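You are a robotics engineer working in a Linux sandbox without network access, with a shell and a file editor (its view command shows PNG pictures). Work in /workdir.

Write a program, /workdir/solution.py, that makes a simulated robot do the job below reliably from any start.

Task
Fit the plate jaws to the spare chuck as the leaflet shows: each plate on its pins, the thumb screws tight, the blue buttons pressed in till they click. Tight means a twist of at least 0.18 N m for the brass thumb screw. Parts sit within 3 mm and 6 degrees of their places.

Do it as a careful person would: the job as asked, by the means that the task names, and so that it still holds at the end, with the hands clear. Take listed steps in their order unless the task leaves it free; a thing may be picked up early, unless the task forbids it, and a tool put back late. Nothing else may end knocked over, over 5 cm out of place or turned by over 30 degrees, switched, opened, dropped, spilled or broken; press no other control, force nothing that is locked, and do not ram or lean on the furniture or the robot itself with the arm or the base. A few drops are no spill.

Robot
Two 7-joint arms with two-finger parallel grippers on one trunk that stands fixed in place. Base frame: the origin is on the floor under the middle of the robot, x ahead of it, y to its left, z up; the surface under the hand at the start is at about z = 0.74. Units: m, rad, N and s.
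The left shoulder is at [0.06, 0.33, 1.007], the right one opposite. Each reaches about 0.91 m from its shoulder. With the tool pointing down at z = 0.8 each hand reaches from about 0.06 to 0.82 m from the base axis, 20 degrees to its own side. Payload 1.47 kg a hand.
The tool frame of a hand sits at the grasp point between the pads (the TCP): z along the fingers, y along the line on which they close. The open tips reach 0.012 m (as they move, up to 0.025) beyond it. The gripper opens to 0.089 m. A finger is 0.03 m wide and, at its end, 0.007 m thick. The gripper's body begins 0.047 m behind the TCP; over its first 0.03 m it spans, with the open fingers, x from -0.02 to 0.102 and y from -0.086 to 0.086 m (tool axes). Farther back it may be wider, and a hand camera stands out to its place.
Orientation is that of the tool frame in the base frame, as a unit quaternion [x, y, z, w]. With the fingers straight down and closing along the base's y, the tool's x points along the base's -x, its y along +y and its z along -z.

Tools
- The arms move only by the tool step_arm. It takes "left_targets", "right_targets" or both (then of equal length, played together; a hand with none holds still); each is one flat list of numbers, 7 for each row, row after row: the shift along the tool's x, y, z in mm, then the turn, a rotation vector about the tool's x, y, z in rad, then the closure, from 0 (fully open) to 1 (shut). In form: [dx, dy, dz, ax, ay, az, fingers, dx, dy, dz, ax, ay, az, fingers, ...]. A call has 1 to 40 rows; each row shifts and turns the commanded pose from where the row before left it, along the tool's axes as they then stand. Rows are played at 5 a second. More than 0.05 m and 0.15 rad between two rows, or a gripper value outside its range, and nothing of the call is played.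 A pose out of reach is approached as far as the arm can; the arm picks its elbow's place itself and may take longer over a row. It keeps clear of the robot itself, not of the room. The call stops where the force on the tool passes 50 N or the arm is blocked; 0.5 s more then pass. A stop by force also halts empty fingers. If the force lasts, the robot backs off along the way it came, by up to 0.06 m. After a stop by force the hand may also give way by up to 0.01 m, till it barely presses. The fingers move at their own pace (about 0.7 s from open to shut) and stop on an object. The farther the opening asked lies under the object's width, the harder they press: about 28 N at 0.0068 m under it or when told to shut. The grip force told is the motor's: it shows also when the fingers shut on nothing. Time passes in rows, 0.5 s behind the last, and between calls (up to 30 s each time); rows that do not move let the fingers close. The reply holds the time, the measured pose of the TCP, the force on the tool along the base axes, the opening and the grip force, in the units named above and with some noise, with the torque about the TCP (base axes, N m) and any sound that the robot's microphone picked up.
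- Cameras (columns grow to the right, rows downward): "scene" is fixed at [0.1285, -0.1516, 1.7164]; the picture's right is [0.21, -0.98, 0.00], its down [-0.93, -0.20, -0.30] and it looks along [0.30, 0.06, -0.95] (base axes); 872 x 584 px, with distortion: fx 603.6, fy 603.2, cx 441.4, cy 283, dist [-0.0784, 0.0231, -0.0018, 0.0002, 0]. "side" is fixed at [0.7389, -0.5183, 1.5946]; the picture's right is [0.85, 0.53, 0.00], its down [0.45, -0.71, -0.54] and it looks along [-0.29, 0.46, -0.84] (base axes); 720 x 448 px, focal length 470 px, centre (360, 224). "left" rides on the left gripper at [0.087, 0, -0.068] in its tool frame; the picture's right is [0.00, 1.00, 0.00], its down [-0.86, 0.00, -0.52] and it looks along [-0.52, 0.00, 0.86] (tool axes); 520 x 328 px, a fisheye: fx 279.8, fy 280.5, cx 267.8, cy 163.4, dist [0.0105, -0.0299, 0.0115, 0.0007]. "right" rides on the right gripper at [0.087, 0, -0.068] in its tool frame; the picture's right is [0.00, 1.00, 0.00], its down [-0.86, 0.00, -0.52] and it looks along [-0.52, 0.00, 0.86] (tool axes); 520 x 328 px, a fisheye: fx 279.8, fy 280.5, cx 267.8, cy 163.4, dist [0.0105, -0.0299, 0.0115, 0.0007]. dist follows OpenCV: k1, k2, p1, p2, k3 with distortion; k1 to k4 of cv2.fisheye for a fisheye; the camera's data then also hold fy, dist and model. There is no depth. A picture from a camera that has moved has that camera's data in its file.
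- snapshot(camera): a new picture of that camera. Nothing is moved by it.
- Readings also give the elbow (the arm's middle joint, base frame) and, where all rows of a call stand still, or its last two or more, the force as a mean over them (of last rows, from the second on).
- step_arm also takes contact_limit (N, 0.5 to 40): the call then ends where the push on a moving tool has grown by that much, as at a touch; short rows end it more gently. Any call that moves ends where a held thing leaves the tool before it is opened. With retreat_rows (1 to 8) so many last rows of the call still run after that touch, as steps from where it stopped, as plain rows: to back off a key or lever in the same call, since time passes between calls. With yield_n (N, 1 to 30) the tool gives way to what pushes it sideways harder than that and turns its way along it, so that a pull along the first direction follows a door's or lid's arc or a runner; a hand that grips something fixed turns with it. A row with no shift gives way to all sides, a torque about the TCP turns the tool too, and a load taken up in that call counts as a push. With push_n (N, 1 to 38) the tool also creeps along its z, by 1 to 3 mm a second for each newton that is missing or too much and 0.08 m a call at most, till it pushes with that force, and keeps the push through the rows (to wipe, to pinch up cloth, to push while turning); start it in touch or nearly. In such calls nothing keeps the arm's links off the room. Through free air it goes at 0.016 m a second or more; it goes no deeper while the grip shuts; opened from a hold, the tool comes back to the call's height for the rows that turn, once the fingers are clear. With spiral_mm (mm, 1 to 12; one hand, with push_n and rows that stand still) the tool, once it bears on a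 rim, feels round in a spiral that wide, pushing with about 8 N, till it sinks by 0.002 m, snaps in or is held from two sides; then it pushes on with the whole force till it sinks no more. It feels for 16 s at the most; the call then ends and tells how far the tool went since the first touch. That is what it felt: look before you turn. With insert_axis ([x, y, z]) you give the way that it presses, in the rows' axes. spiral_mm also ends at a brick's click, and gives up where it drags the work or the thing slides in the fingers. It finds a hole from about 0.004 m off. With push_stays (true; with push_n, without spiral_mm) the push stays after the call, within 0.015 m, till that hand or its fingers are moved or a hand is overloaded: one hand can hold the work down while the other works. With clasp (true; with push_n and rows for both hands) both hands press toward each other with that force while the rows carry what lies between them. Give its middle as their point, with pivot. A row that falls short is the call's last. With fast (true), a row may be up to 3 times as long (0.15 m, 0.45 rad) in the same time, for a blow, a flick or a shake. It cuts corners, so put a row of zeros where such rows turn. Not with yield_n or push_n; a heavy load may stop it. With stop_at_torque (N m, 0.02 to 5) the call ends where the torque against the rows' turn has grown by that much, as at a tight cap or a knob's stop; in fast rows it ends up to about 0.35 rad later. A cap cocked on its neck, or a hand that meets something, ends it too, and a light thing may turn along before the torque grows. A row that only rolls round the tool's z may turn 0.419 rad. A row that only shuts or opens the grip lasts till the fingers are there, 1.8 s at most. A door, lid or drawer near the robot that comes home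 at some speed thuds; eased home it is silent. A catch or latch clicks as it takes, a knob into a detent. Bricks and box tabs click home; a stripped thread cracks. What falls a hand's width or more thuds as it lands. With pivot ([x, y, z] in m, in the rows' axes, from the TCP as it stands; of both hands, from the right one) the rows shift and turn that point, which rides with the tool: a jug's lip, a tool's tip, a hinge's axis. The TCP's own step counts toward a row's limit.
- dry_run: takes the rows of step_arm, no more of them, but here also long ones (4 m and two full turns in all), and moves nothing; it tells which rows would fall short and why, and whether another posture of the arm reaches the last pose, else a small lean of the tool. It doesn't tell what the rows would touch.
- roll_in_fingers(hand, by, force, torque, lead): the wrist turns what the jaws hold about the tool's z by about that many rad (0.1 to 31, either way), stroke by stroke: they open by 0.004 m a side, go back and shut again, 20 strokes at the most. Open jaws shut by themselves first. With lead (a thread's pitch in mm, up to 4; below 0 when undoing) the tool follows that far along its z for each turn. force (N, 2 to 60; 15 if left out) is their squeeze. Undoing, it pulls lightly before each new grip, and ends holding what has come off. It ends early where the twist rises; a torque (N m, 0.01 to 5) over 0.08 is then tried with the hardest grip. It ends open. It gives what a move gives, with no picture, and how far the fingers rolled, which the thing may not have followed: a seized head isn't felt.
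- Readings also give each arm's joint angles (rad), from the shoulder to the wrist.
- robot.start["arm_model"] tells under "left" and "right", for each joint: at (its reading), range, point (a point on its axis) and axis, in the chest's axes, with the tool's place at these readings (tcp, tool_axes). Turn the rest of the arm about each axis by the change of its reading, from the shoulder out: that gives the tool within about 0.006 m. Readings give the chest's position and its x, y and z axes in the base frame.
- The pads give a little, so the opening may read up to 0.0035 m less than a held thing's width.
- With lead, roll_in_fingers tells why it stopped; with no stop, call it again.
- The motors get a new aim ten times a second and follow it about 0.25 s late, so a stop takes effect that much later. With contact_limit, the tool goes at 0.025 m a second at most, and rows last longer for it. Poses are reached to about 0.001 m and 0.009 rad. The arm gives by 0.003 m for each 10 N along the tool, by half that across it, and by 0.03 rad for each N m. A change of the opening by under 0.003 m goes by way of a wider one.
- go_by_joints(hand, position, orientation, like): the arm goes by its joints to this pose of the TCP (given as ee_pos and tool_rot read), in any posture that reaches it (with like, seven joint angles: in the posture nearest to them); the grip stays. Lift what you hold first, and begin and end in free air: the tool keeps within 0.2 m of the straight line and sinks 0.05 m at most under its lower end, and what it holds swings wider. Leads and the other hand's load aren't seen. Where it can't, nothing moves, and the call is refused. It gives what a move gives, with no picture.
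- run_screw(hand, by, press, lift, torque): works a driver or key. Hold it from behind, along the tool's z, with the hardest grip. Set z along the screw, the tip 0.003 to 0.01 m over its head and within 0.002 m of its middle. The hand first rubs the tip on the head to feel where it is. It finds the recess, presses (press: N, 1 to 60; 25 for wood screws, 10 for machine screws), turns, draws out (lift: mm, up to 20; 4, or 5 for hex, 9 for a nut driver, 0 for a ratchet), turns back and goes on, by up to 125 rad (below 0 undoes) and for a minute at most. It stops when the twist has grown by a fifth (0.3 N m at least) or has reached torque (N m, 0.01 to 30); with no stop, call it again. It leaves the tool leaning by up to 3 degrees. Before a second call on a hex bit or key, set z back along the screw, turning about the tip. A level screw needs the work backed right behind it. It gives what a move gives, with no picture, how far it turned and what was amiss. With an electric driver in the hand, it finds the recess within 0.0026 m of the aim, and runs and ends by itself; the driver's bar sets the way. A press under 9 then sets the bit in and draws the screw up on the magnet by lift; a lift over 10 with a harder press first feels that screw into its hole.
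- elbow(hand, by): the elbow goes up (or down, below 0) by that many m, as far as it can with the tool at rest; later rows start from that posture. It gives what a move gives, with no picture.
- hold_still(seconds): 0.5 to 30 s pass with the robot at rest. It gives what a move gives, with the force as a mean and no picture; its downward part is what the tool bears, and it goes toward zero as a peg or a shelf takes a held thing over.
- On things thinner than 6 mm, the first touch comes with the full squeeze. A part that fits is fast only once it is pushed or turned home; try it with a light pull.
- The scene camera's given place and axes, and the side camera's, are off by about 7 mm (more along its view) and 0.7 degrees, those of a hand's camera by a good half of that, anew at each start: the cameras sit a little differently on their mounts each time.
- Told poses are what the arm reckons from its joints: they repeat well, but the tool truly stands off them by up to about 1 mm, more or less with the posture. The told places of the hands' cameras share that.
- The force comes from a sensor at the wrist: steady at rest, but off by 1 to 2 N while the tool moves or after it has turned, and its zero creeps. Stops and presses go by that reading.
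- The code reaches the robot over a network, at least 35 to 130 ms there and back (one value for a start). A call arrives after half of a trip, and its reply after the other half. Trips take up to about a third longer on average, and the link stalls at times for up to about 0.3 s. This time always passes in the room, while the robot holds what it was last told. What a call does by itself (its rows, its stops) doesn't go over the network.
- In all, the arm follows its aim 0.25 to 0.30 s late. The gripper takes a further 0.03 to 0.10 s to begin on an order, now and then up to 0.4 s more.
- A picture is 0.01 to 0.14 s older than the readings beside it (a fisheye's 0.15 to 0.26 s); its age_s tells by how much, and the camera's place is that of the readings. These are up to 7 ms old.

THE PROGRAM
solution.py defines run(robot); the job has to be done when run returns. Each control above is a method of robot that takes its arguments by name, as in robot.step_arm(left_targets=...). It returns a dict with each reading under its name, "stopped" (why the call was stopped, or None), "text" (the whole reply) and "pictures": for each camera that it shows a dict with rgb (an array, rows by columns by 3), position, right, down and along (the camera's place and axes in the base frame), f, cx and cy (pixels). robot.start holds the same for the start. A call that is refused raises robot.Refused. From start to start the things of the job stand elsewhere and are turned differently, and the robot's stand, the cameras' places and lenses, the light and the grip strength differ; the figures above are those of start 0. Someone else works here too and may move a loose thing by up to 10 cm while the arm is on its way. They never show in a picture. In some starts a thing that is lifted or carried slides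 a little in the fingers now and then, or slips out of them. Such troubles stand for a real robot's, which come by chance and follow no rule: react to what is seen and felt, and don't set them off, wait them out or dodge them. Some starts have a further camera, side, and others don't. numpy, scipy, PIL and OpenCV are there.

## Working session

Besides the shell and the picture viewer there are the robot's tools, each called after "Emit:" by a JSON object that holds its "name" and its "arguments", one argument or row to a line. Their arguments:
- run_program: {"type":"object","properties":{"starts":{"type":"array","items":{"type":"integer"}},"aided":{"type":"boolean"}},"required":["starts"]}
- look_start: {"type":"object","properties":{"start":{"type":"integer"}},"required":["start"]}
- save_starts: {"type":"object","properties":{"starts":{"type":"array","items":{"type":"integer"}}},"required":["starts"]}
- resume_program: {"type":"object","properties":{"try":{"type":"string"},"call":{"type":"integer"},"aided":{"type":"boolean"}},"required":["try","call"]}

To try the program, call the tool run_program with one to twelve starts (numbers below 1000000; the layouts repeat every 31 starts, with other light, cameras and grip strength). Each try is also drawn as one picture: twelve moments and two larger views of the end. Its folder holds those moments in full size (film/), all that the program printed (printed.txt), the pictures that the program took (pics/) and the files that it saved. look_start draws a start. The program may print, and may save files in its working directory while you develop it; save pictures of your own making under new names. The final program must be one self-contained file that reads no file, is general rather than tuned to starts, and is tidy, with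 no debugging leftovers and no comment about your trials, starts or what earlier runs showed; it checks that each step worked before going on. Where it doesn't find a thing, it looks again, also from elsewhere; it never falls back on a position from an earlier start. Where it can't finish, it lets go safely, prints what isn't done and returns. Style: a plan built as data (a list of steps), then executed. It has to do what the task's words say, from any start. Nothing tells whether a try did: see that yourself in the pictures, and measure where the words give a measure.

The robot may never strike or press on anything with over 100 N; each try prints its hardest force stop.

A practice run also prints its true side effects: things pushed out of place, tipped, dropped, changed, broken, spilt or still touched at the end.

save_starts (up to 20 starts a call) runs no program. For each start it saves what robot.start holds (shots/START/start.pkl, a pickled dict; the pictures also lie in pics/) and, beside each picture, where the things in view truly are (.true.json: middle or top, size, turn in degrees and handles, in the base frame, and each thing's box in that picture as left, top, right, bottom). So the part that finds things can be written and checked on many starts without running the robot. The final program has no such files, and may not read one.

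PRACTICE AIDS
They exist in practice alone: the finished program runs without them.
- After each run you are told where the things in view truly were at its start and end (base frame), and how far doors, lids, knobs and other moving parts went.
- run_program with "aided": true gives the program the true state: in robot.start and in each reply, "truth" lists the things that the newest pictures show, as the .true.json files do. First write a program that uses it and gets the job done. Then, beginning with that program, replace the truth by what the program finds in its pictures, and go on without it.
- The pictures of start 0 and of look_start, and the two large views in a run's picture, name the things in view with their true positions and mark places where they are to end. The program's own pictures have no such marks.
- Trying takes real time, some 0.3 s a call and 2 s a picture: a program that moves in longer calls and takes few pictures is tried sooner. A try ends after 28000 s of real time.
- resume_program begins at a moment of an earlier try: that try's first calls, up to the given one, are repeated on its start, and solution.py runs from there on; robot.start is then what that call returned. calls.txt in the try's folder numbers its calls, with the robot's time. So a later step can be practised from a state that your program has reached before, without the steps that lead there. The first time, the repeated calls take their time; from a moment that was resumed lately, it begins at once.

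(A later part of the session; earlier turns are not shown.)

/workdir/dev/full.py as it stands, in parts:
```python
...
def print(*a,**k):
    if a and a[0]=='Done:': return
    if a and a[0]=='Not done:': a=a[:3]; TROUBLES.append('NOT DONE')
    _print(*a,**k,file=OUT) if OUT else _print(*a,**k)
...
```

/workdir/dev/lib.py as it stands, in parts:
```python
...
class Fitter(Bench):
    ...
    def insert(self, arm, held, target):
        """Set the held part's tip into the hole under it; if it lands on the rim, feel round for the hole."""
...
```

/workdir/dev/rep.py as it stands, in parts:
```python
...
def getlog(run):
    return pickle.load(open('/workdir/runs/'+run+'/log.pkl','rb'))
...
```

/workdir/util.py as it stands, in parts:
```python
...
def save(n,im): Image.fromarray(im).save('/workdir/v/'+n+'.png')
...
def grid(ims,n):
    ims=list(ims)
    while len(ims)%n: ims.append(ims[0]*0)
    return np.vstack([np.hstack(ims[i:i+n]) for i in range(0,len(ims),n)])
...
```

```bash
cd /workdir && cat src/i_skills.py
```

```text
# ---------------------------------------------------------------- the work

HOVER = 50 * MM
PLATE_GRIPS = [pose([PLATE_MIDDLE, 0, 13.4 * MM], hand_turn(side * 90 * DEG)) for side in (1, -1)]
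PLATE_OPENING = 73 * MM
# Where to try for a hole or for the pins, in a plate's frame; a miss towards the chuck's middle is the more harmless one.
PECKS = np.c_[np.vstack([np.zeros((2, 2)), circle(6) * -1.2, circle(12) * -2.3]) - [0.4, 0], np.zeros(20)] * MM
# How deep the tip of a screw or a button is in its socket.
SET_IN, RUN_DOWN, SCREWED_HOME, CLICKED_HOME = in_mm(10.5, 15.3, 16.5, 8)
STROKE, SCREW_PITCH, TIGHT = 5.0, 1 * MM, 0.2


class Fitter(Bench):
    """The steps of the job. Each checks its own result and raises Trouble if that is not right."""

    def __init__(self, robot):
        super().__init__(robot)
        self.taken = None
        self.judged = []

    # ---- taking and letting go

    def grasp(self, arm, thing, grip, width):
        """Close in on a thing from over it and grip it."""
        self.forget(thing)
        if arm.feel(grip, 5) > 3.5 * MM:
            arm.failed.append(grip)
            raise Trouble("the hand met something on its way down")
        arm.set_gap(0)
        if not width - 4.5 * MM < arm.gap < width + 3 * MM:
            arm.failed.append(grip)
            raise Trouble(f"the fingers closed to {arm.gap / MM:.0f} mm, not {width / MM:.0f} mm")

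    def lift(self, arm, load):
        """Lift what the fingers hold; from under a plate's edge it is first drawn out."""
        grip, terrain = arm.pose, self.terrain()
        outwards = unit((grip - self.chuck)[:3, 3] * [1, 1, 0])
        ways = [shifted(grip, 4 * MM * UP + out * outwards) for out in np.arange(0, 60, 4) * MM]
        free = next((T for T in ways if not terrain.overhangs(apply(T, load))), ways[0])
        for goal in ([] if free is ways[0] else [ways[0], free]) + [shifted(free, 16 * MM * UP)]:
            if arm.feel(goal, 10) > 5 * MM:
                arm.failed.append(grip)
                raise Trouble("the thing did not come up")
        self.taken = shifted(free, -4 * MM * UP), load

    def check_hold(self, arm, width):
        if arm.gap < width - 5 * MM:
            raise Trouble("the thing has slipped out of the fingers")

    def release(self, arm, gap):
        self.taken = None
        arm.set_gap(gap)
        arm.fly(shifted(arm.pose, HOVER * way_out(arm.pose)), stride=15 * MM)

    def let_go(self):
        """Set down what the hand still holds where it was taken, open the fingers and rise."""
        arm = self.working
        arm.play()
        if self.taken and arm.gap > 2 * MM:
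            (grip, load), self.taken = self.taken, None
            if arm.feel(shifted(arm.pose, 20 * MM * UP), 10) < 5 * MM:
                self.travel(arm, shifted(grip, 20 * MM * UP), load)
                arm.feel(grip, 4)
        self.taken = None
        if arm.closure == 1:
            arm.set_gap(arm.gap + FINGER_PLAY)
        if arm.pose[2, 3] < PLATE_TOP + HOVER:
            arm.fly(shifted(arm.pose, HOVER * way_out(arm.pose)), stride=15 * MM)

    def recover(self):
        """After a trouble: let go, and see how things now stand."""
        place = self.working.pose[:3, 3]
        self.let_go()
        if self.calibrated:
            if np.linalg.norm((place - self.chuck[:3, 3])[:2]) < 0.16:
                self.inspect()
            self.search(place)

    # ---- moving screws and buttons

    def seize(self, move):
        """Grip a move's part where it now shows; gives the part in the tool's frame."""
        arm, part = move.arm, move.part
        arm.set_gap(move.width + FINGER_PLAY, now=False)
        self.travel(arm, shifted(move.grip, HOVER * way_out(move.grip)))
        seen = borne_out([arm.look()], part)
        if seen is None:
            self.forget(part)
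            raise Trouble(f"the {part.kind.name} is no longer as it was")
        grip = shifted(move.grip, seen.centre - part.centre)
        self.grasp(arm, part, grip, move.width)
        held = part.moved(inverse(move.grip))
        held.centre += (inverse(arm.pose) @ grip)[:3, 3] * [1, 0, 1]
        return held

    def carry(self, move):
        """Take a part and bring it to the move's target, where it is still held."""
        arm, held = move.arm, self.seize(move)
        if in_same_hole(move.part, move.target):
            return
        load = held.slices().reshape(-1, 3)
        self.lift(arm, load)
        found = best_hold(np.zeros((1, 1)), -Router.MOST, Grips(arm, self.terrain(), move.target, Holds.only(held, move.width)))
        if found is None:
            raise Trouble(f"the {held.kind.name} cannot be put down as it is held")
        self.travel(arm, shifted(found[1], 28 * MM * UP), load)
        self.check_hold(arm, move.width)
        if move.target.lean > 45 * DEG:
            arm.feel(shifted(found[1], -MM * UP), 3)
        elif move.target.kind is SCREW and move.target.centre[2] > PLATE_TOP:
            self.ease_in(arm, held, move.target)
        else:
            self.insert(arm, held, move.target)
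        self.check_hold(arm, move.width)

    def in_hand(self, view, held):
        """How the part lies in the fingers, as the hand's camera shows it."""
        seen, share = refine([view], held.moved(view.tool), held=True, firm=(0.5, 0.5, 15))
        seen = seen.moved(inverse(view.tool))
        return Part(held.kind, seen.centre, unit(seen.axis * [1, 0, 1])) if share > 0.25 else held

    def line_up(self, arm, held, target):
        """By sight: the part in the tool's frame, and the tool's pose that stands its tip on the mouth of the target's hole."""
        holes, view = self.terrain().holes, arm.look()
        hole = holes[np.linalg.norm(holes[:, :2] - target.centre[:2], axis=1).argmin()]
        held = self.in_hand(view, held)
        kept, pixels = view.match(hole[None], 4 * MM)
        mouth = view.hit(pixels[0], hole[2]) if len(kept) else hole[:3]
        axis = arm.pose[:3, :3] @ held.axis
        R = turn(unit(np.cross(axis, -UP)) * angle_between(axis, -UP)) @ arm.pose[:3, :3]
        return held, pose(mouth - R @ held.at(held.kind.tip), R)

    def insert(self, arm, held, target):
        """Set the held part's tip into the hole under it; if it lands on the rim, feel round for the hole."""
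        for peck in PECKS[1:8:2]:
            held, touching = self.line_up(arm, held, target)
            depth = (apply(touching, held.centre) - target.centre)[2]
            touching = shifted(touching, peck - PECKS[0])
            arm.fly(shifted(touching, 6 * MM * UP), stride=12 * MM)
            if arm.feel(shifted(touching, -depth * UP), 3) > 0.5 * depth and not arm.heard("snap"):
                arm.play(rest=2, push_n=8, spiral_mm=3.5, insert_axis=held.axis.tolist())
            if (touching - arm.pose)[2, 3] > 0.5 * depth or arm.heard("snap") or arm.gap < 2 * MM:
                return
            if arm.feel(shifted(touching, 20 * MM * UP), 6) > 5 * MM:
                return
        raise Trouble(f"the {held.kind.name} does not find its hole")

    def ease_in(self, arm, held, target):
        """Find a loose plate's hole with light pecks, and lower the screw only so far that it can drop onto its thread.

        Feeling round, or meeting the thread with the screw still held, would shake the other plates off their jaws.
        """
        outwards = turn(np.arctan2(*(target.centre - self.chuck[:3, 3])[1::-1]) * UP)
        for attempt, peck in enumerate(PECKS @ outwards.T):
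            if attempt % 8 == 0:
                self.check_hold(arm, 2 * SCREW.radius)
                held, touching = self.line_up(arm, held, target)
            arm.fly(shifted(touching, peck + 2.5 * MM * UP), stride=10 * MM)
            if arm.feel(shifted(touching, peck - 5 * MM * UP), 3, MM) < 2.2 * MM:
                arm.feel(shifted(arm.pose, -2 * MM * outwards[:, 0]), 1.5, 0.4 * MM)
                arm.feel(shifted(arm.pose, (touching[2, 3] - 7 * MM - arm.pose[2, 3]) * UP), 3, MM)
                return
            if attempt % 8 == 7:
                arm.fly(shifted(touching, 20 * MM * UP), stride=10 * MM)
        raise Trouble("the thumb screw does not find its hole")

    def set_aside(self, move):
        """Make a move that ends at a stop on the part's way."""
        self.carry(move)
        self.release(move.arm, move.width + FINGER_PLAY)
        rest = move.rest
        if rest.lean < 45 * DEG:
            rest = Part(rest.kind, rest.at(0.4 * (rest.kind.tip - rest.kind.shoulder)), rest.axis)
            self.parts[:0] = [rest] if borne_out([move.arm.look()], rest) else []
        self.search(rest.centre)

    def make_ready(self):
        """Stand in the racks all parts that could not be taken straight to a socket once the plates are on."""
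        goals = {SCREW: self.fitted(Socket("right", 0), SET_IN), BUTTON: self.fitted(Socket("right", 3), CLICKED_HOME)}
        self.parts.sort(key=lambda part: -round(part.lean))
        for _ in range(40):
            part = next((part for part in self.parts if part not in self.judged), None)
            if part is None:
                return
            goal, later, move = goals[part.kind], self.terrain(self.parts + self.plates, JAWS), None
            if later.overhangs(part.slices().reshape(-1, 3)) or not Router(self.arms, later, goal).move(part, goal, Router.EASY):
                move = Router(self.arms, self.terrain([part]), goal).route(part, direct=False)
            if move is None or np.linalg.norm(move.rest.centre - part.centre) < 10 * MM:
                self.judged.append(part)
            else:
                self.set_aside(move)

    def choose(self, goal):
        """The next move that brings a part nearer to this hole, or else frees one."""
        if not self.loose(goal.kind):
            self.search()
        parts = sorted(self.loose(goal.kind), key=lambda part: np.linalg.norm(part.centre - goal.centre))
        if not parts:
            raise Trouble(f"no {goal.kind.name} is to be seen")
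        routers = []
        for part in parts:
            routers.append(Router(self.arms, self.terrain([part]), goal))
            move = routers[-1].move(part, goal, Router.MOST if in_same_hole(part, goal) else Router.EASY)
            if move:
                return move
        moves = [move for router, part in zip(routers, parts) if (move := router.route(part))]
        if moves:
            return min(moves, key=lambda move: move.risk)
        for other in self.parts:
            if any(0 < np.linalg.norm(other.centre - part.centre) < 70 * MM for part in parts):
                move = Router(self.arms, self.terrain([other]), replace(goal, kind=other.kind)).route(other, direct=False)
                if move:
                    return move
        self.forget(parts[0])
        raise Trouble(f"no {goal.kind.name} can be gripped where it lies")

    def bring(self, goal):
        """Bring a part into its hole; gives the arm, which still holds it."""
        for _ in range(8):
            move = self.choose(goal)
            if move.target is goal:
                self.carry(move)
                return move.arm
            self.set_aside(move)
        raise Trouble(f"the {goal.kind.name} gets no nearer to its hole")

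    # ---- fitting screws and buttons

    def see_fitted(self, arm, socket, depth):
        """Note a part as fitted if the hand's camera shows it in its socket."""
        view = arm.look()
        self.locate_chuck(view)
        self.depths.pop(socket, None)
        if not borne_out([view], self.fitted(socket, depth)):
            raise Trouble(f"the {socket.kind.name} does not show in its place")
        self.depths[socket] = depth

    def press_button(self, socket):
        arm = self.bring(self.fitted(socket, CLICKED_HOME))
        for push in (10, 18):
            if not arm.heard("snap"):
                arm.feel(shifted(arm.pose, -12 * MM * UP), push, 2 * MM)
        if not arm.heard("snap") and arm.feel(shifted(arm.pose, 6 * MM * UP), 3, MM) < 3 * MM:
            raise Trouble("the button did not click")
        self.release(arm, 2 * BUTTON.radius + FINGER_PLAY)
        self.see_fitted(arm, socket, CLICKED_HOME)

    def set_screw(self, socket):
        if not self.inspect():
            raise Trouble("something on the chuck is out of place")
        arm = self.bring(self.fitted(socket, SET_IN))
        self.release(arm, 2 * SCREW.radius + FINGER_PLAY)
        self.see_fitted(arm, socket, SET_IN)

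    def straddle(self, socket):
        """Put open fingers round the head of a screw in its socket; gives the arm and its poses through one stroke."""
        def start(arm):
            place = self.fitted(socket, SCREWED_HOME).at(4.5 * MM - tip_reach(2 * SCREW.radius))
            return pose(place, hand_turn(arm.bearing(place) + STROKE / 2))

        arm = next((arm for arm in self.hands() if arm.reaches(start(arm)) and arm.reaches(shifted(start(arm), HOVER * UP))), None)
        if arm is None:
            raise Trouble("no hand reaches the screw")
        arm.set_gap(2 * SCREW.radius + FINGER_PLAY, now=False)
        self.travel(arm, shifted(start(arm), HOVER * UP))
        self.see_fitted(arm, socket, self.depths[socket])
        if arm.feel(start(arm), 5) > 3 * MM:
            raise Trouble("the hand met something on its way to the screw")
        return arm, [arm.aim @ pose(1.2 * SCREW_PITCH * angle / (2 * np.pi) * UP, turn(angle * UP))
                     for angle in np.linspace(0, STROKE, 13)]

    def twist(self, arm, steps):
        if arm.play(steps, rest=0)["stopped"]:
            raise Trouble(f"the turning was {arm.reply['stopped']}")
        self.check_hold(arm, 2 * SCREW.radius)

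    def run_down(self, socket):
        """Turn a screw most of its way in, so that it keeps its plate on the jaw while the others are tightened."""
        arm, stroke = self.straddle(socket)
        opening, back = 2 * SCREW.radius + FINGER_PLAY, []
        for _ in range(6):
            self.twist(arm, [*back, 1.0, *stroke[1:]])
            back = [closure_for(opening), *stroke[-2::-1], None]
        self.release(arm, opening)
        self.see_fitted(arm, socket, RUN_DOWN)

    def tighten(self, socket):
        """Turn a screw until it resists a slow trial turn with the full twist, then finish with a brisk turn."""
        arm, stroke = self.straddle(socket)
        opening, back = 2 * SCREW.radius + FINGER_PLAY, []
        trial = [stroke[0] @ pose(R=turn(angle * UP)) for angle in (0.1, 0.2, 0.3, 0.4)]
        for _ in range(9):
            self.twist(arm, [*back, 1.0])
            if "torque" in (arm.play(trial, rest=0, stop_at_torque=TIGHT)["stopped"] or ""):
                self.twist(arm, [arm.aim @ pose(R=turn(0.41 * row * UP)) for row in range(1, 6)])
                self.release(arm, opening)
                return self.see_fitted(arm, socket, SCREWED_HOME)
            self.twist(arm, [stroke[1], *stroke[2:]])
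            back = [closure_for(opening), *stroke[-2::-1], None]
        raise Trouble("the screw does not get tight")

    # ---- fitting plates

    def choose_plate(self, seat):
        """The arm, the plate and the grip on it with the most room, both where it lies and on its seat."""
        if not self.plates:
            self.search()
        body, choices = hand_points(PLATE_WIDTH, PLATE_OPENING)[1], []
        for plate in self.plates:
            terrain = self.terrain([plate])
            for (cost, arm), grip in product(((0, self.left), (2, self.right)), PLATE_GRIPS):
                ends = np.array([plate @ grip, shifted(seat @ grip, 3 * MM * UP)])
                if all(arm.can_work_at(T, terrain) for T in ends):
                    score = room_score(terrain.clearance(shifted(ends, MM * UP), body)).sum() - 4 * arm.distrust(ends[0])
                    twists = wrap(hand_yaw(ends) - [arm.bearing(T[:3, 3]) for T in ends])
                    far = np.linalg.norm(plate[:3, 3] - seat[:3, 3])
                    choices.append((score - cost - 0.05 * np.ptp(twists) - far, arm, plate, grip))
        if not choices or max(choice[0] for choice in choices) == -np.inf:
            raise Trouble("no plate can be gripped")
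        return max(choices, key=lambda choice: choice[0])[1:]

    def fit_jaw_plate(self, jaw):
        seat = self.seat(jaw)
        arm, plate, grip = self.choose_plate(seat)
        arm.set_gap(PLATE_OPENING, now=False)
        self.travel(arm, shifted(plate @ grip, HOVER * UP))
        seen = fit_plate([arm.look()], plate, 5 * MM, firm=1)
        if seen is None:
            self.forget(plate)
            raise Trouble("the plate is no longer where it was")
        held = inverse(grip)
        load = apply(held, np.vstack([PLATE_OUTLINE, PLATE_OUTLINE - PLATE_THICKNESS * UP]))
        self.grasp(arm, plate, seen @ grip, PLATE_WIDTH)
        self.lift(arm, load)
        self.travel(arm, shifted(seat @ grip, 28 * MM * UP), load)
        seated = self.set_on_pins(arm, held, seat)
        # The plate's weight lies over the jaw's end, so it is left leaning inwards on its pins.
        inwards = shifted(seated, -2.5 * MM * seat[:3, 0])
        arm.move(shifted(inwards, 1.5 * MM * UP))
        arm.move(shifted(inwards, -1.5 * MM * UP))
        arm.set_gap(PLATE_WIDTH + 4 * MM)
        self.release(arm, PLATE_WIDTH + 13 * MM)
        self.seated.add(jaw)
        if not self.sits_well(arm.look(), jaw) and not self.inspect():
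            raise Trouble("a plate does not sit level on its pins")

    def set_on_pins(self, arm, held, seat):
        """Line the held plate up by sight and lower it, until it goes down over its pins; gives the tool's pose there."""
        for attempt, peck in enumerate(np.vstack([PECKS[:1], PECKS[:14]]) @ seat[:3, :3].T):
            self.check_hold(arm, PLATE_WIDTH)
            view = arm.look()
            register(view, self.chuck_holes())
            seen = next((seen for within in (4 * MM, 9 * MM)
                         if (seen := fit_plate([view], view.tool @ held, within)) is not None), None)
            if seen is None:
                raise Trouble("the plate has shifted too far in the fingers")
            held = inverse(view.tool) @ seen
            seated = shifted(seat, peck) @ inverse(seen) @ arm.pose
            arm.fly(shifted(seated, 10 * MM * UP), stride=10 * MM)
            if attempt:
                arm.feel(shifted(seated, -5 * MM * UP), 12, 2 * MM)
                if arm.pose[2, 3] - seated[2, 3] < 0.5 * PIN_HEIGHT:
                    return pose([*arm.pose[:2, 3], seated[2, 3]], arm.pose[:3, :3])
                arm.fly(shifted(seated, 10 * MM * UP), stride=10 * MM)
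        raise Trouble("the plate does not go onto its pins")

    # ---- the end

    def check_all(self):
        if not self.inspect():
            raise Trouble("something on the chuck is out of place")

    def withdraw(self):
        self.working.set_gap(FULL_GAP, now=False)
        self.travel(self.working, PARKING[self.working.side])


def in_same_hole(part, other):
    return max(part.lean, other.lean) < 20 * DEG and np.linalg.norm((part.centre - other.centre) * [1, 1, 0.4]) < 5 * MM
```

```bash
cd /workdir && cat dev/rec.py dev/full.py dev/rep.py dev/mkstate.py dev/xh.py dev/x4.py dev/plates.py dev/pics.py dev/sec.sh
```

```text
import pickle, time, traceback
np.set_printoptions(precision=2, suppress=True, linewidth=200)
class Rec:
    def __init__(s, robot):
        s.r=robot; s.start=robot.start; s.Refused=robot.Refused; s.log=[('start',{},robot.start)]; s.t0=time.time(); s.extra={}
    def __getattr__(s, name):
        def f(**k):
            r=getattr(s.r,name)(**k); s.log.append((name,k,r))
            if r.get('stopped') or r.get('heard'): print('[%d]       %s %s'%(len(s.log)-1,(r.get('stopped') or '').replace('stopped in ','').split('; the comm')[0][:90],'HEARD '+r['heard'] if r.get('heard') else ''))
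            return r
        return f
    def dump(s):
        pickle.dump((s.log,s.extra),open('log.pkl','wb'))
        print('calls',len(s.log),'real',round(time.time()-s.t0))
def recorded(fn):
    def run(robot):
        r=Rec(robot)
        try: fn(r)
        except Exception: print(traceback.format_exc())
        finally: r.dump()
    return run
def show(a,tag=''):
    T=a.pose
    print('[%d] %-10s p'%(len(a.robot.log)-1,tag),T[:3,3]*1e3,'yaw %.2f'%(hand_yaw(T[:3,:3])/DEG),'lean',T[:2,2]/DEG,'F',a.force,'T',a.reading('ft_torque'),'gap %.1f'%(a.gap*1e3),'t',a.reply.get('t'))


# ---- development logging
import functools
REC=None
def P(*a): print('[%d]'%(len(REC.log)-1),*a,flush=True)
def pd(p): return '%s%s lean %d h %d'%(p.kind.name[:2],(p.centre*1e3).round(1),p.lean/DEG,np.arctan2(p.axis[1],p.axis[0])/DEG)
def md(m):
    hold=m.part.moved(inverse(m.grip))
    return '%s | %s w%.0f risk %.1f bend %d x %.0f d %.1f yaw %d tilt %d roll %d -> %s'%(pd(m.part),m.arm.side,m.width*1e3,m.risk,round(np.arctan2(hold.axis[0],hold.axis[2])/DEG),hold.centre[0]*1e3,(tip_reach(m.width)-hold.centre[2])*1e3,hand_yaw(m.grip)/DEG,np.arcsin(m.grip[2,0])/DEG,np.arcsin(m.grip[2,1])/DEG,pd(m.target))
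def patch(cls,name):
    def deco(f):
        old=getattr(cls,name); setattr(cls,name,lambda *a,**k:f(old,*a,**k))
    return deco
def note(kind,*a): REC.extra.setdefault('ev',[]).append((len(REC.log)-1,kind,*a))
def pp(p): return (p.kind.name,p.centre.copy(),p.axis.copy())
@patch(Arm,'look')
def _(old,arm):
    v=old(arm); note('view',arm.side,v.camera.copy(),v.tool.copy(),v.gap,v.wood.copy(),arm.board.copy()); return v
@patch(Arm,'feel')
def _(old,arm,goal,force,*a):
    d=old(arm,goal,force,*a); P('    feel %.0fN left %.1f F'%(force,d*1e3),arm.force,'gap %.1f'%(arm.gap*1e3)); return d
@patch(Fitter,'carry')
def _(old,f,m):
    P('  carry',md(m),'t',m.arm.reply['t']); note('carry',pp(m.part),m.grip,m.width,pp(m.target),m.arm.side); return old(f,m)
@patch(Fitter,'grasp')
def _(old,f,arm,*a):
    try: return old(f,arm,*a)
    finally: P('    grasp gap %.1f force %.1f stray %.1f'%(arm.gap*1e3,arm.reading('gripper_force'),arm.stray))
@patch(Bench,'straighten')
def _(old,f,arm):
    q,t=arm.stray,arm.reply['t']; old(f,arm); P('      straighten %s %.1f -> %.1f  %.1fs'%(arm.side,q,arm.stray,arm.reply['t']-t))
@patch(Bench,'locate_chuck')
def _(old,f,view,*a,**k):
    c=f.chuck; old(f,view,*a,**k); note('chuck',f.chuck.copy())
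    P('    chuck','NOT LOCATED' if c is f.chuck else '%s yaw %.2f'%(f.chuck[:2,3]*1e3,turn_vector(f.chuck[:3,:3])[2]/DEG))
_refine=refine; LAST=[None]
def refine(views,part,held=False,**o):
    r=_refine(views,part,held,**o); LAST[0]=r; return r
_borne_out=borne_out
def borne_out(views,part,*a):
    r=_borne_out(views,part,*a); s,share=LAST[0]
    if not STOCK[0]: note('confirm',pp(part),pp(s),share)
    if not STOCK[0] and not (INSPECT[0] and r): P('    confirm',part.kind.name[:2],'ok' if r else 'NO','share %.2f'%share,'shift',(s.centre-part.centre)*1e3,'ang %.1f'%(angle_between(s.axis,part.axis)/DEG))
    return r
INSPECT=[False]
@patch(Bench,'inspect')
def _(old,f):
    INSPECT[0]=True
    try: r=old(f)
    finally: INSPECT[0]=False
    P('  inspect',r); return r
@patch(Fitter,'in_hand')
def _(old,f,view,held,*a):
    r=old(f,view,held,*a); s,share=LAST[0]; note('in_hand',pp(held),pp(r),share)
    P('    in hand share %.2f'%share,'shift',(r.centre-held.centre)*1e3,'ang %.1f'%(angle_between(r.axis,held.axis)/DEG),'tip',(r.at(r.kind.tip)-held.at(r.kind.tip))*1e3); return r
@patch(Bench,'take_stock')
def _(old,f,views):
    before=list(f.parts); t=time.process_time(); STOCK[0]=True; old(f,views); STOCK[0]=False
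    P('  stock: %d views, %d plates, %d screws, %d buttons, %.1fs'%(len(views),len(f.plates),len(f.loose(SCREW)),len(f.loose(BUTTON)),time.process_time()-t))
    for p in f.parts:
        if all(np.linalg.norm(p.centre-q.centre)>0.003 for q in before): print('        new',pd(p))
    for p in before:
        if p not in f.parts: print('        gone',pd(p))
    note('stock',[pp(p) for p in f.parts],list(f.plates))
    if 'ground' not in REC.extra: REC.extra['ground']=(f.ground.heights*1e3).astype(np.uint8) if f.ground.heights.max()<0.255 else f.ground.heights.astype(np.float16)
    for a in f.arms: REC.extra[a.side[0].upper()+'b']=a.board; REC.extra[a.side[0].upper()+'m']=a.mount
_fit_plate=fit_plate
def fit_plate(views,guess,*a,**k):
    r=_fit_plate(views,guess,*a,**k)
    if len(views)==1 and not STOCK[0]:
        note('plate',guess,r)
        if r is None: P('    plate None')
        elif not INSPECT[0] or np.linalg.norm(turn_vector((inverse(guess)@r)[:3,:3]))>0.03: d=inverse(guess)@r; P('    plate off',d[:3,3]*1e3,turn_vector(d[:3,:3])/DEG)
    return r
STOCK=[False]
MAX_TROUBLES,MAX_T=6,2200
class Stop(Exception): pass
TROUBLES=[]
def simt(): return next(r['t'] for n,k,r in REC.log[::-1] if 't' in r)
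_attempt=attempt
def attempt(name,action,robot):
    if len(TROUBLES)>=MAX_TROUBLES or simt()>MAX_T: raise Stop()
    try: action(); P('OK' ,name,'t %.0f'%simt()); return True
    except (Trouble,robot.Refused) as e: P('TROUBLE',name+':',e,'t %.0f'%simt()); TROUBLES.append('[%d] %s: %s'%(len(REC.log)-1,name,e)); return False
_print=print
def print(*a,**k):
    if a and a[0]=='Done:': return
    if a and a[0]=='Not done:': a=a[:3]; TROUBLES.append('NOT DONE')
    _print(*a,**k,file=OUT) if OUT else _print(*a,**k)
OUT=None
_run=run
def logged(robot):
    global REC,OUT
    REC=robot; OUT=open('dev.txt','w')
    try: _run(robot); end='FINISHED'
    except Stop: end='STOPPED'
    finally: OUT.close(); OUT=None
    print(*TROUBLES,sep='\n'); print(end,'sim t',simt(),'cpu %.0f'%time.process_time())
run=recorded(logged)
import sys,glob; sys.path[:0]=['dev','.']
from lib import *
from util import *
np.set_printoptions(precision=2, suppress=True, linewidth=200)
def getlog(run):
    return pickle.load(open('/workdir/runs/'+run+'/log.pkl','rb'))
class Fake:
    def __init__(s,start): s.start=start
def views_of(log,arms,want=None):
    out={}
    for i,(n,k,r) in enumerate(log):
        if n=='snapshot':
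            if k['camera'] in arms and (want is None or i in want): out[i]=(k['camera'],arms[k['camera']].view_of(r['pictures'][k['camera']]))
        elif 'left_ee_pos' in r:
            for a in arms.values(): a.reply=r
    return out
def arms_of(log,extra=None):
    f=Fake(log[0][2]); arms={s:Arm(f,s) for s in ('left','right')}
    if extra:
        for s,c in (('left','L'),('right','R')):
            if c+'b' in extra: arms[s].board=extra[c+'b']; arms[s].mount=extra[c+'m']
    return arms
def event_views(log,ex):
    """views as the program had them (after calibration), by call number"""
    out={}
    for e in ex['ev']:
        if e[1]=='view':
            i,_,side,cam,tool,gap,wood,board=e
            v=View(log[i][2]['pictures'][side],cam.copy(),tool.copy()); v.gap,v.wood=gap,wood; v.side=side; v.board=board; out[i]=v
    return out
def bench_of(log,ex):
    f=Fitter(Fake(log[0][2]))
    for a in f.arms:
        c=a.side[0].upper()
        if c+'b' in ex: a.board,a.mount=ex[c+'b'],ex[c+'m']
    if 'ground' in ex: g=ex['ground']; f.ground=Terrain((g/1e3 if g.dtype==np.uint8 else g).astype(np.float32))
    return f
# usage: mkstate.py RUN  -> dev/state.py with the calibration of that run
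import sys,base64,pickle
from rep import *
log,ex=getlog(sys.argv[1]); arms=arms_of(log,ex)
st={s:dict(board=a.board.tolist(),mount=a.mount.tolist(),told_mount=a.told_mount.tolist()) for s,a in arms.items()}
open('/workdir/dev/state.py','w').write('STATE=%r\n'%st+'''
def restore(robot):
    out=[]
    for s in ('left','right'):
        if 'pictures' not in robot.start or s not in robot.start['pictures']:
            robot.start.setdefault('pictures',{})[s]=robot.r.snapshot(camera=s)['pictures'][s]
        a=Arm(robot,s)
        for k,v in STATE[s].items(): setattr(a,k,np.array(v))
        out.append(a)
    return out
''')
def things(r):
    T=r.get('truth'); return T['things'] if isinstance(T,dict) else T
def plates(a,tag=''):
    B=a.board[:3,3]; out=[]
    for th in things(a.reply):
        c=(np.array(th['centre'])-B)*1e3
        if 'plate' in th['name'] and np.hypot(*c[:2])<150:
            j=['far','left','near','right'][int(round(np.arctan2(c[1],c[0])/(np.pi/2)))%4]
            out.append('%s r%.0f z%.0f t%s'%(j,np.hypot(*c[:2]),c[2],th.get('tilt')))
        elif 'screw' in th['name'] and c[2]>70: out.append('screw %s t%s'%(c.round(0),th.get('tilt')))
    T=a.pose
    print('[%d] %-8s'%(len(a.robot.log)-1,tag),(T[:3,3]*1e3).round(1),'F',a.force.round(1),'|',' | '.join(sorted(out)))

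def things(r):
    T=r.get('truth'); return T['things'] if isinstance(T,dict) else T
def state(a,tag=''):
    B=a.board[:3,3]; out={}
    for th in things(a.reply):
        c=(np.array(th['centre'])-B)*1e3
        if 'plate' in th['name'] and np.hypot(*c[:2])<150 and c[2]>60:
            out[['far','left','near','right'][int(round(np.arctan2(c[1],c[0])/(np.pi/2)))%4]]=th.get('tilt')
    print('[%d] %-12s'%(len(a.robot.log)-1,tag),' '.join('%5s'%out.get(j,'-') for j in JAWS),' F',a.force.round(1))
class X(Fitter):
    def fit_jaw_plate(self, jaw, mode):
        seat = self.seat(jaw)
        arm, plate, grip = self.choose_plate(seat)
        arm.set_gap(PLATE_OPENING, now=False)
        self.travel(arm, shifted(plate @ grip, HOVER * UP))
        seen = fit_plate([arm.look()], plate, 5 * MM, firm=1)
        held = inverse(grip)
        load = apply(held, np.vstack([PLATE_OUTLINE, PLATE_OUTLINE - PLATE_THICKNESS * UP]))
        self.grasp(arm, plate, seen @ grip, PLATE_WIDTH)
        self.lift(arm, load)
        self.travel(arm, shifted(seat @ grip, 28 * MM * UP), load)
        seated = self.set_on_pins(arm, held, seat)
        if mode=='tilt':
            edge=seat@pose([12*MM,0,-10*MM]); arm.move(shifted(seated,1.0*MM*seat[:3,0]))
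            arm.move(edge@pose(R=turn([0,4*DEG,0]))@inverse(edge)@shifted(seated,1.0*MM*seat[:3,0]))
        else:
            inwards = shifted(seated, (-2.5 if mode=='in' else 2.5) * MM * seat[:3, 0])
            arm.move(shifted(inwards, 1.5 * MM * UP))
            arm.move(shifted(inwards, -1.5 * MM * UP))
        F=seat[:3,:3].T@arm.force
        arm.set_gap(PLATE_WIDTH + 4 * MM)
        self.release(arm, PLATE_WIDTH + 13 * MM)
        self.seated.add(jaw); arm.look(); state(arm,'%s %s'%(jaw,mode)); print('     had',F.round(1))
@recorded
def run(robot):
    f=X(robot); f.find_the_board(); f.survey()
    k=int(np.asarray(robot.start['pictures']['left']['rgb']).sum())%4
    modes=np.roll(['in','out','tilt','out'],k); print(*JAWS,modes)
    for jaw,mode in zip(JAWS,modes):
        try: f.fit_jaw_plate(jaw,mode)
        except Trouble as e: print(jaw,e); f.let_go()
    a=f.left; a.set_gap(0,now=False)
    def at(x,y,z): return pose([x*MM,y*MM,z*MM+tip_reach(0)],hand_turn(0))
    f.travel(a,at(0,0,110)); a.look(); state(a,'over')
    for force,stride in ((3,1),(3,1),(12,5),(12,5),(30,5)):
        a.fly(at(0,0,67)); a.feel(at(0,0,50),force,stride*MM); state(a,'tap %d'%force)
    z=(a.pose[2,3]-tip_reach(0))/MM; print('top',z)
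    for force,(x,y) in ((3,(0,30)),(3,(0,-30)),(6,(0,30)),(6,(0,-30))):
        a.fly(at(0,0,z+2)); d=a.feel(at(x,y,z+2),force,2*MM); state(a,'side %d %.0f'%(force,30-d*1e3))
    a.fly(at(0,0,z+3)); a.move(at(0,0,z+1)); a.play(rest=2,push_n=8,spiral_mm=3); state(a,'spiral')
    a.play(); a.move(at(0,0,110)); a.look(); state(a,'end')
"""plates' true poses over a run: python dev/plates.py RUN [from to]"""
import sys; sys.path.insert(0,'dev')
from rep import *
log,ex=getlog(sys.argv[1]); a,b=(int(sys.argv[2]),int(sys.argv[3])) if len(sys.argv)>2 else (0,9999)
B=ex['Rb'][:3,3]; last={}; t=0
for i,(n,k,r) in enumerate(log):
    t=r.get('t',t)
    if not a<=i<=b or 'truth' not in r: continue
    out=[]
    for th in r['truth']:
        if 'plate' in th['name']:
            c=(np.array(th['centre'])-B)*1e3
            if np.hypot(*c[:2])>150 and c[1]>130: continue
            j=['far','left','near','right'][int(round(np.arctan2(c[1],c[0])/(np.pi/2)))%4]
            s='%s r%.0f z%.0f tilt %s yaw %s'%(j,np.hypot(*c[:2]),c[2],th.get('tilt'),th['yaw'])
            key=(round(c[2]),th.get('tilt'))
            if last.get(j)!=key: out.append(s)
            last[j]=key
    if out: print(i,n,'t %.1f'%t,' | '.join(out))
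import sys; sys.path[:0]=['dev','.']
from util import *
def getlog(run): return pickle.load(open(f'/workdir/runs/{run}/log.pkl','rb'))
if __name__=='__main__':
    import glob
    run=glob.glob('/workdir/runs/'+sys.argv[1]+'*')[0].split('/')[-1]
    log,extra=getlog(run)
    want=[int(x) for x in sys.argv[3:]]
    ims=[]
    for i,(n,k,r) in enumerate(log):
        if n=='snapshot' and (not want or i in want):
            im=np.array(list(r['pictures'].values())[0]['rgb']).copy()
            if im.shape[:2]!=(328,520): im=cv2.resize(im,(520,328))
            cv2.putText(im,str(i),(4,16),0,0.6,(255,255,0),2); ims.append(im)
    n=int(sys.argv[2]); g=grid(ims,n)
    if n==1 and len(ims)<=2: g=up(g,2)
    save('a',g); print(len(ims))
#!/bin/bash
# sec.sh RUN a b : printed lines of calls a..b
awk -v a=$2 -v b=$3 '{ if (match($0,/^\[[0-9]+\]/)) n=substr($0,2,RLENGTH-2)+0; if (n>=a && n<=b) print }' /workdir/runs/$1/dev.txt | grep -v "changed by as much" | cut -c1-${4:-170}
```

View /workdir/start0/pics/000_scene.png

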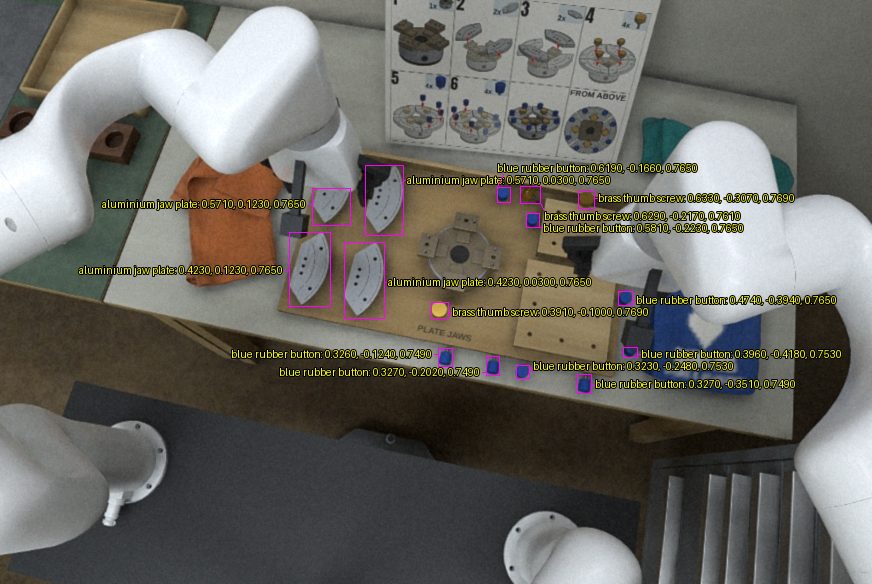

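```bash
cd /workdir && cp -r src dev/src_v3 && cat dev/ed.py util.py | head -60; for r in 034_start38 034_start0 034_start5 034_start1; do echo == $r; python dev/plates.py $r | tail -4 | cut -c1-200; python - <<E
import sys; sys.path.insert(0,'dev')
from rep import *
log,ex=getlog('$r'); print([i for i,(n,k,r) in enumerate(log) if n=='snapshot'][-45:], len(log))
E
done
```

```text
def sub(path, old, new, count=1):
    path='/workdir/src/'+path if '/' not in path else path
    s=open(path).read()
    assert s.count(old)>=1, (path, old[:70])
    open(path,'w').write(s.replace(old,new,count))
def between(path, a, b, new):
    """replace from the line that starts with a up to (not including) b"""
    path='/workdir/src/'+path if '/' not in path else path
    s=open(path).read(); i=s.index(a); j=s.index(b,i+1) if b else len(s)
    open(path,'w').write(s[:i]+new+s[j:])
import pickle, numpy as np, cv2, json
from PIL import Image
def load(s): return pickle.load(open(f'/workdir/shots/{s}/start.pkl','rb'))
def up(im,k): return cv2.resize(im,None,fx=k,fy=k,interpolation=cv2.INTER_CUBIC)
def save(n,im): Image.fromarray(im).save('/workdir/v/'+n+'.png')
def truth(s):
    out=[]
    import glob
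    for f in sorted(glob.glob(f'/workdir/shots/{s}/pics/*.true.json')):
        for t in json.load(open(f))['things']:
            if not any(o['name']==t['name'] and o['centre']==t['centre'] for o in out): out.append(t)
    return out
def grid(ims,n):
    ims=list(ims)
    while len(ims)%n: ims.append(ims[0]*0)
    return np.vstack([np.hstack(ims[i:i+n]) for i in range(0,len(ims),n)])
def rd(p): return np.array(Image.open(p).convert('RGB'))
def gridlines(im,x1,y1,res,step=0.02,org=(0,0)):
    im=im.copy(); H,W=im.shape[:2]; ov=im.copy()
    for x in np.arange(-1,1,step):
        r=int(round((x1-x-org[0])/res))
        if 0<=r<H: cv2.line(ov,(0,r),(W,r),(255,0,0),1); cv2.putText(im,'%d'%round(x*1000),(2,r-2),0,0.4,(255,255,0),1); cv2.putText(ov,'%d'%round(x*1000),(2,r-2),0,0.4,(255,255,0),1)
        c=int(round((y1-x-org[1])/res))
        if 0<=c<W: cv2.line(ov,(c,0),(c,H),(255,0,0),1); cv2.putText(im,'%d'%round(x*1000),(c+2,10),0,0.4,(255,255,0),1);cv2.putText(ov,'%d'%round(x*1000),(c+2,10),0,0.4,(255,255,0),1)
    return cv2.addWeighted(im,0.65,ov,0.35,0)
== 034_start38
173 snapshot t 316.1 left r91 z17 tilt 180 yaw -92.0 | left r67 z77 tilt 0 yaw 90.0
174 step_arm t 317.2 left r91 z17 tilt 180 yaw -92.0 | left r67 z77 tilt 0 yaw 90.0
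175 step_arm t 318.4 left r91 z17 tilt 180 yaw -92.0 | left r67 z77 tilt 0 yaw 90.0
176 snapshot t 318.4 left r91 z17 tilt 180 yaw -92.0 | left r67 z77 tilt 0 yaw 90.0
[15, 17, 19, 22, 24, 26, 28, 30, 32, 37, 46, 48, 50, 52, 57, 63, 68, 73, 78, 82, 87, 89, 97, 99, 104, 106, 114, 116, 125, 127, 129, 132, 134, 136, 138, 142, 144, 149, 154, 156, 164, 167, 170, 173, 176] 177
== 034_start0
298 snapshot t 640.1 left r98 z17 tilt 0 yaw 141.0 | left r67 z77 tilt 0 yaw 90.0
299 step_arm t 641.3 left r98 z17 tilt 0 yaw 141.0 | left r67 z77 tilt 0 yaw 90.0
300 step_arm t 642.6 left r98 z17 tilt 0 yaw 141.0 | left r67 z77 tilt 0 yaw 90.0
301 snapshot t 642.6 left r98 z17 tilt 0 yaw 141.0 | left r67 z77 tilt 0 yaw 90.0
[103, 108, 115, 120, 129, 131, 133, 138, 144, 150, 155, 164, 166, 168, 173, 178, 183, 188, 197, 199, 204, 207, 212, 219, 223, 232, 234, 236, 238, 240, 245, 247, 255, 257, 262, 264, 272, 274, 279, 281, 289, 292, 295, 298, 301] 302
== 034_start5
150 step_arm t 254.9 near r93 z40 tilt 110 yaw 11.0
151 step_arm t 255.8 near r116 z28 tilt 156 yaw 3.0
153 step_arm t 259.6 near r116 z28 tilt 157 yaw 3.0
155 step_arm t 262.0 left r67 z77 tilt 6 yaw 90.0
[29, 31, 33, 35, 37, 42, 47, 53, 55, 60, 65, 70, 75, 77, 85, 89, 94, 96, 104, 106, 111, 113, 121, 123, 128, 130, 138, 140, 143, 148, 157, 159, 161, 163, 166, 168, 170, 173, 175, 177, 179, 182, 185, 188, 191] 192
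== 034_start1
163 step_arm t 302.7 near r68 z104 tilt 0 yaw 180.0
165 step_arm t 304.1 near r67 z87 tilt 0 yaw 180.0
167 step_arm t 305.4 near r67 z86 tilt 0 yaw 180.0
168 step_arm t 307.9 far r131 z26 tilt 168 yaw -177.0 | near r67 z77 tilt 0 yaw 180.0
[232, 234, 236, 238, 240, 243, 247, 249, 251, 255, 257, 260, 262, 264, 266, 273, 275, 281, 283, 285, 289, 291, 293, 297, 302, 304, 306, 308, 310, 312, 314, 316, 318, 323, 325, 327, 329, 331, 333, 336, 340, 342, 344, 348, 350] 354
```

```bash
cd /workdir && python - <<'E'
import sys; sys.path.insert(0,'dev')
from rep import *
ims=[]
for run,calls in (('034_start38',(125,129,136)),('034_start0',(232,236,240)),('034_start5',(159,163,168)),('034_start1',(232,236,240))):
    log,ex=getlog(run)
    for i in calls:
        im=np.array(list(log[i][2]['pictures'].values())[0]['rgb']).copy()
        cv2.putText(im,run[4:]+' '+str(i),(4,16),0,0.6,(255,255,0),2); ims.append(im)
save('a',grid(ims,3))
E
```

```text
(no output)
```

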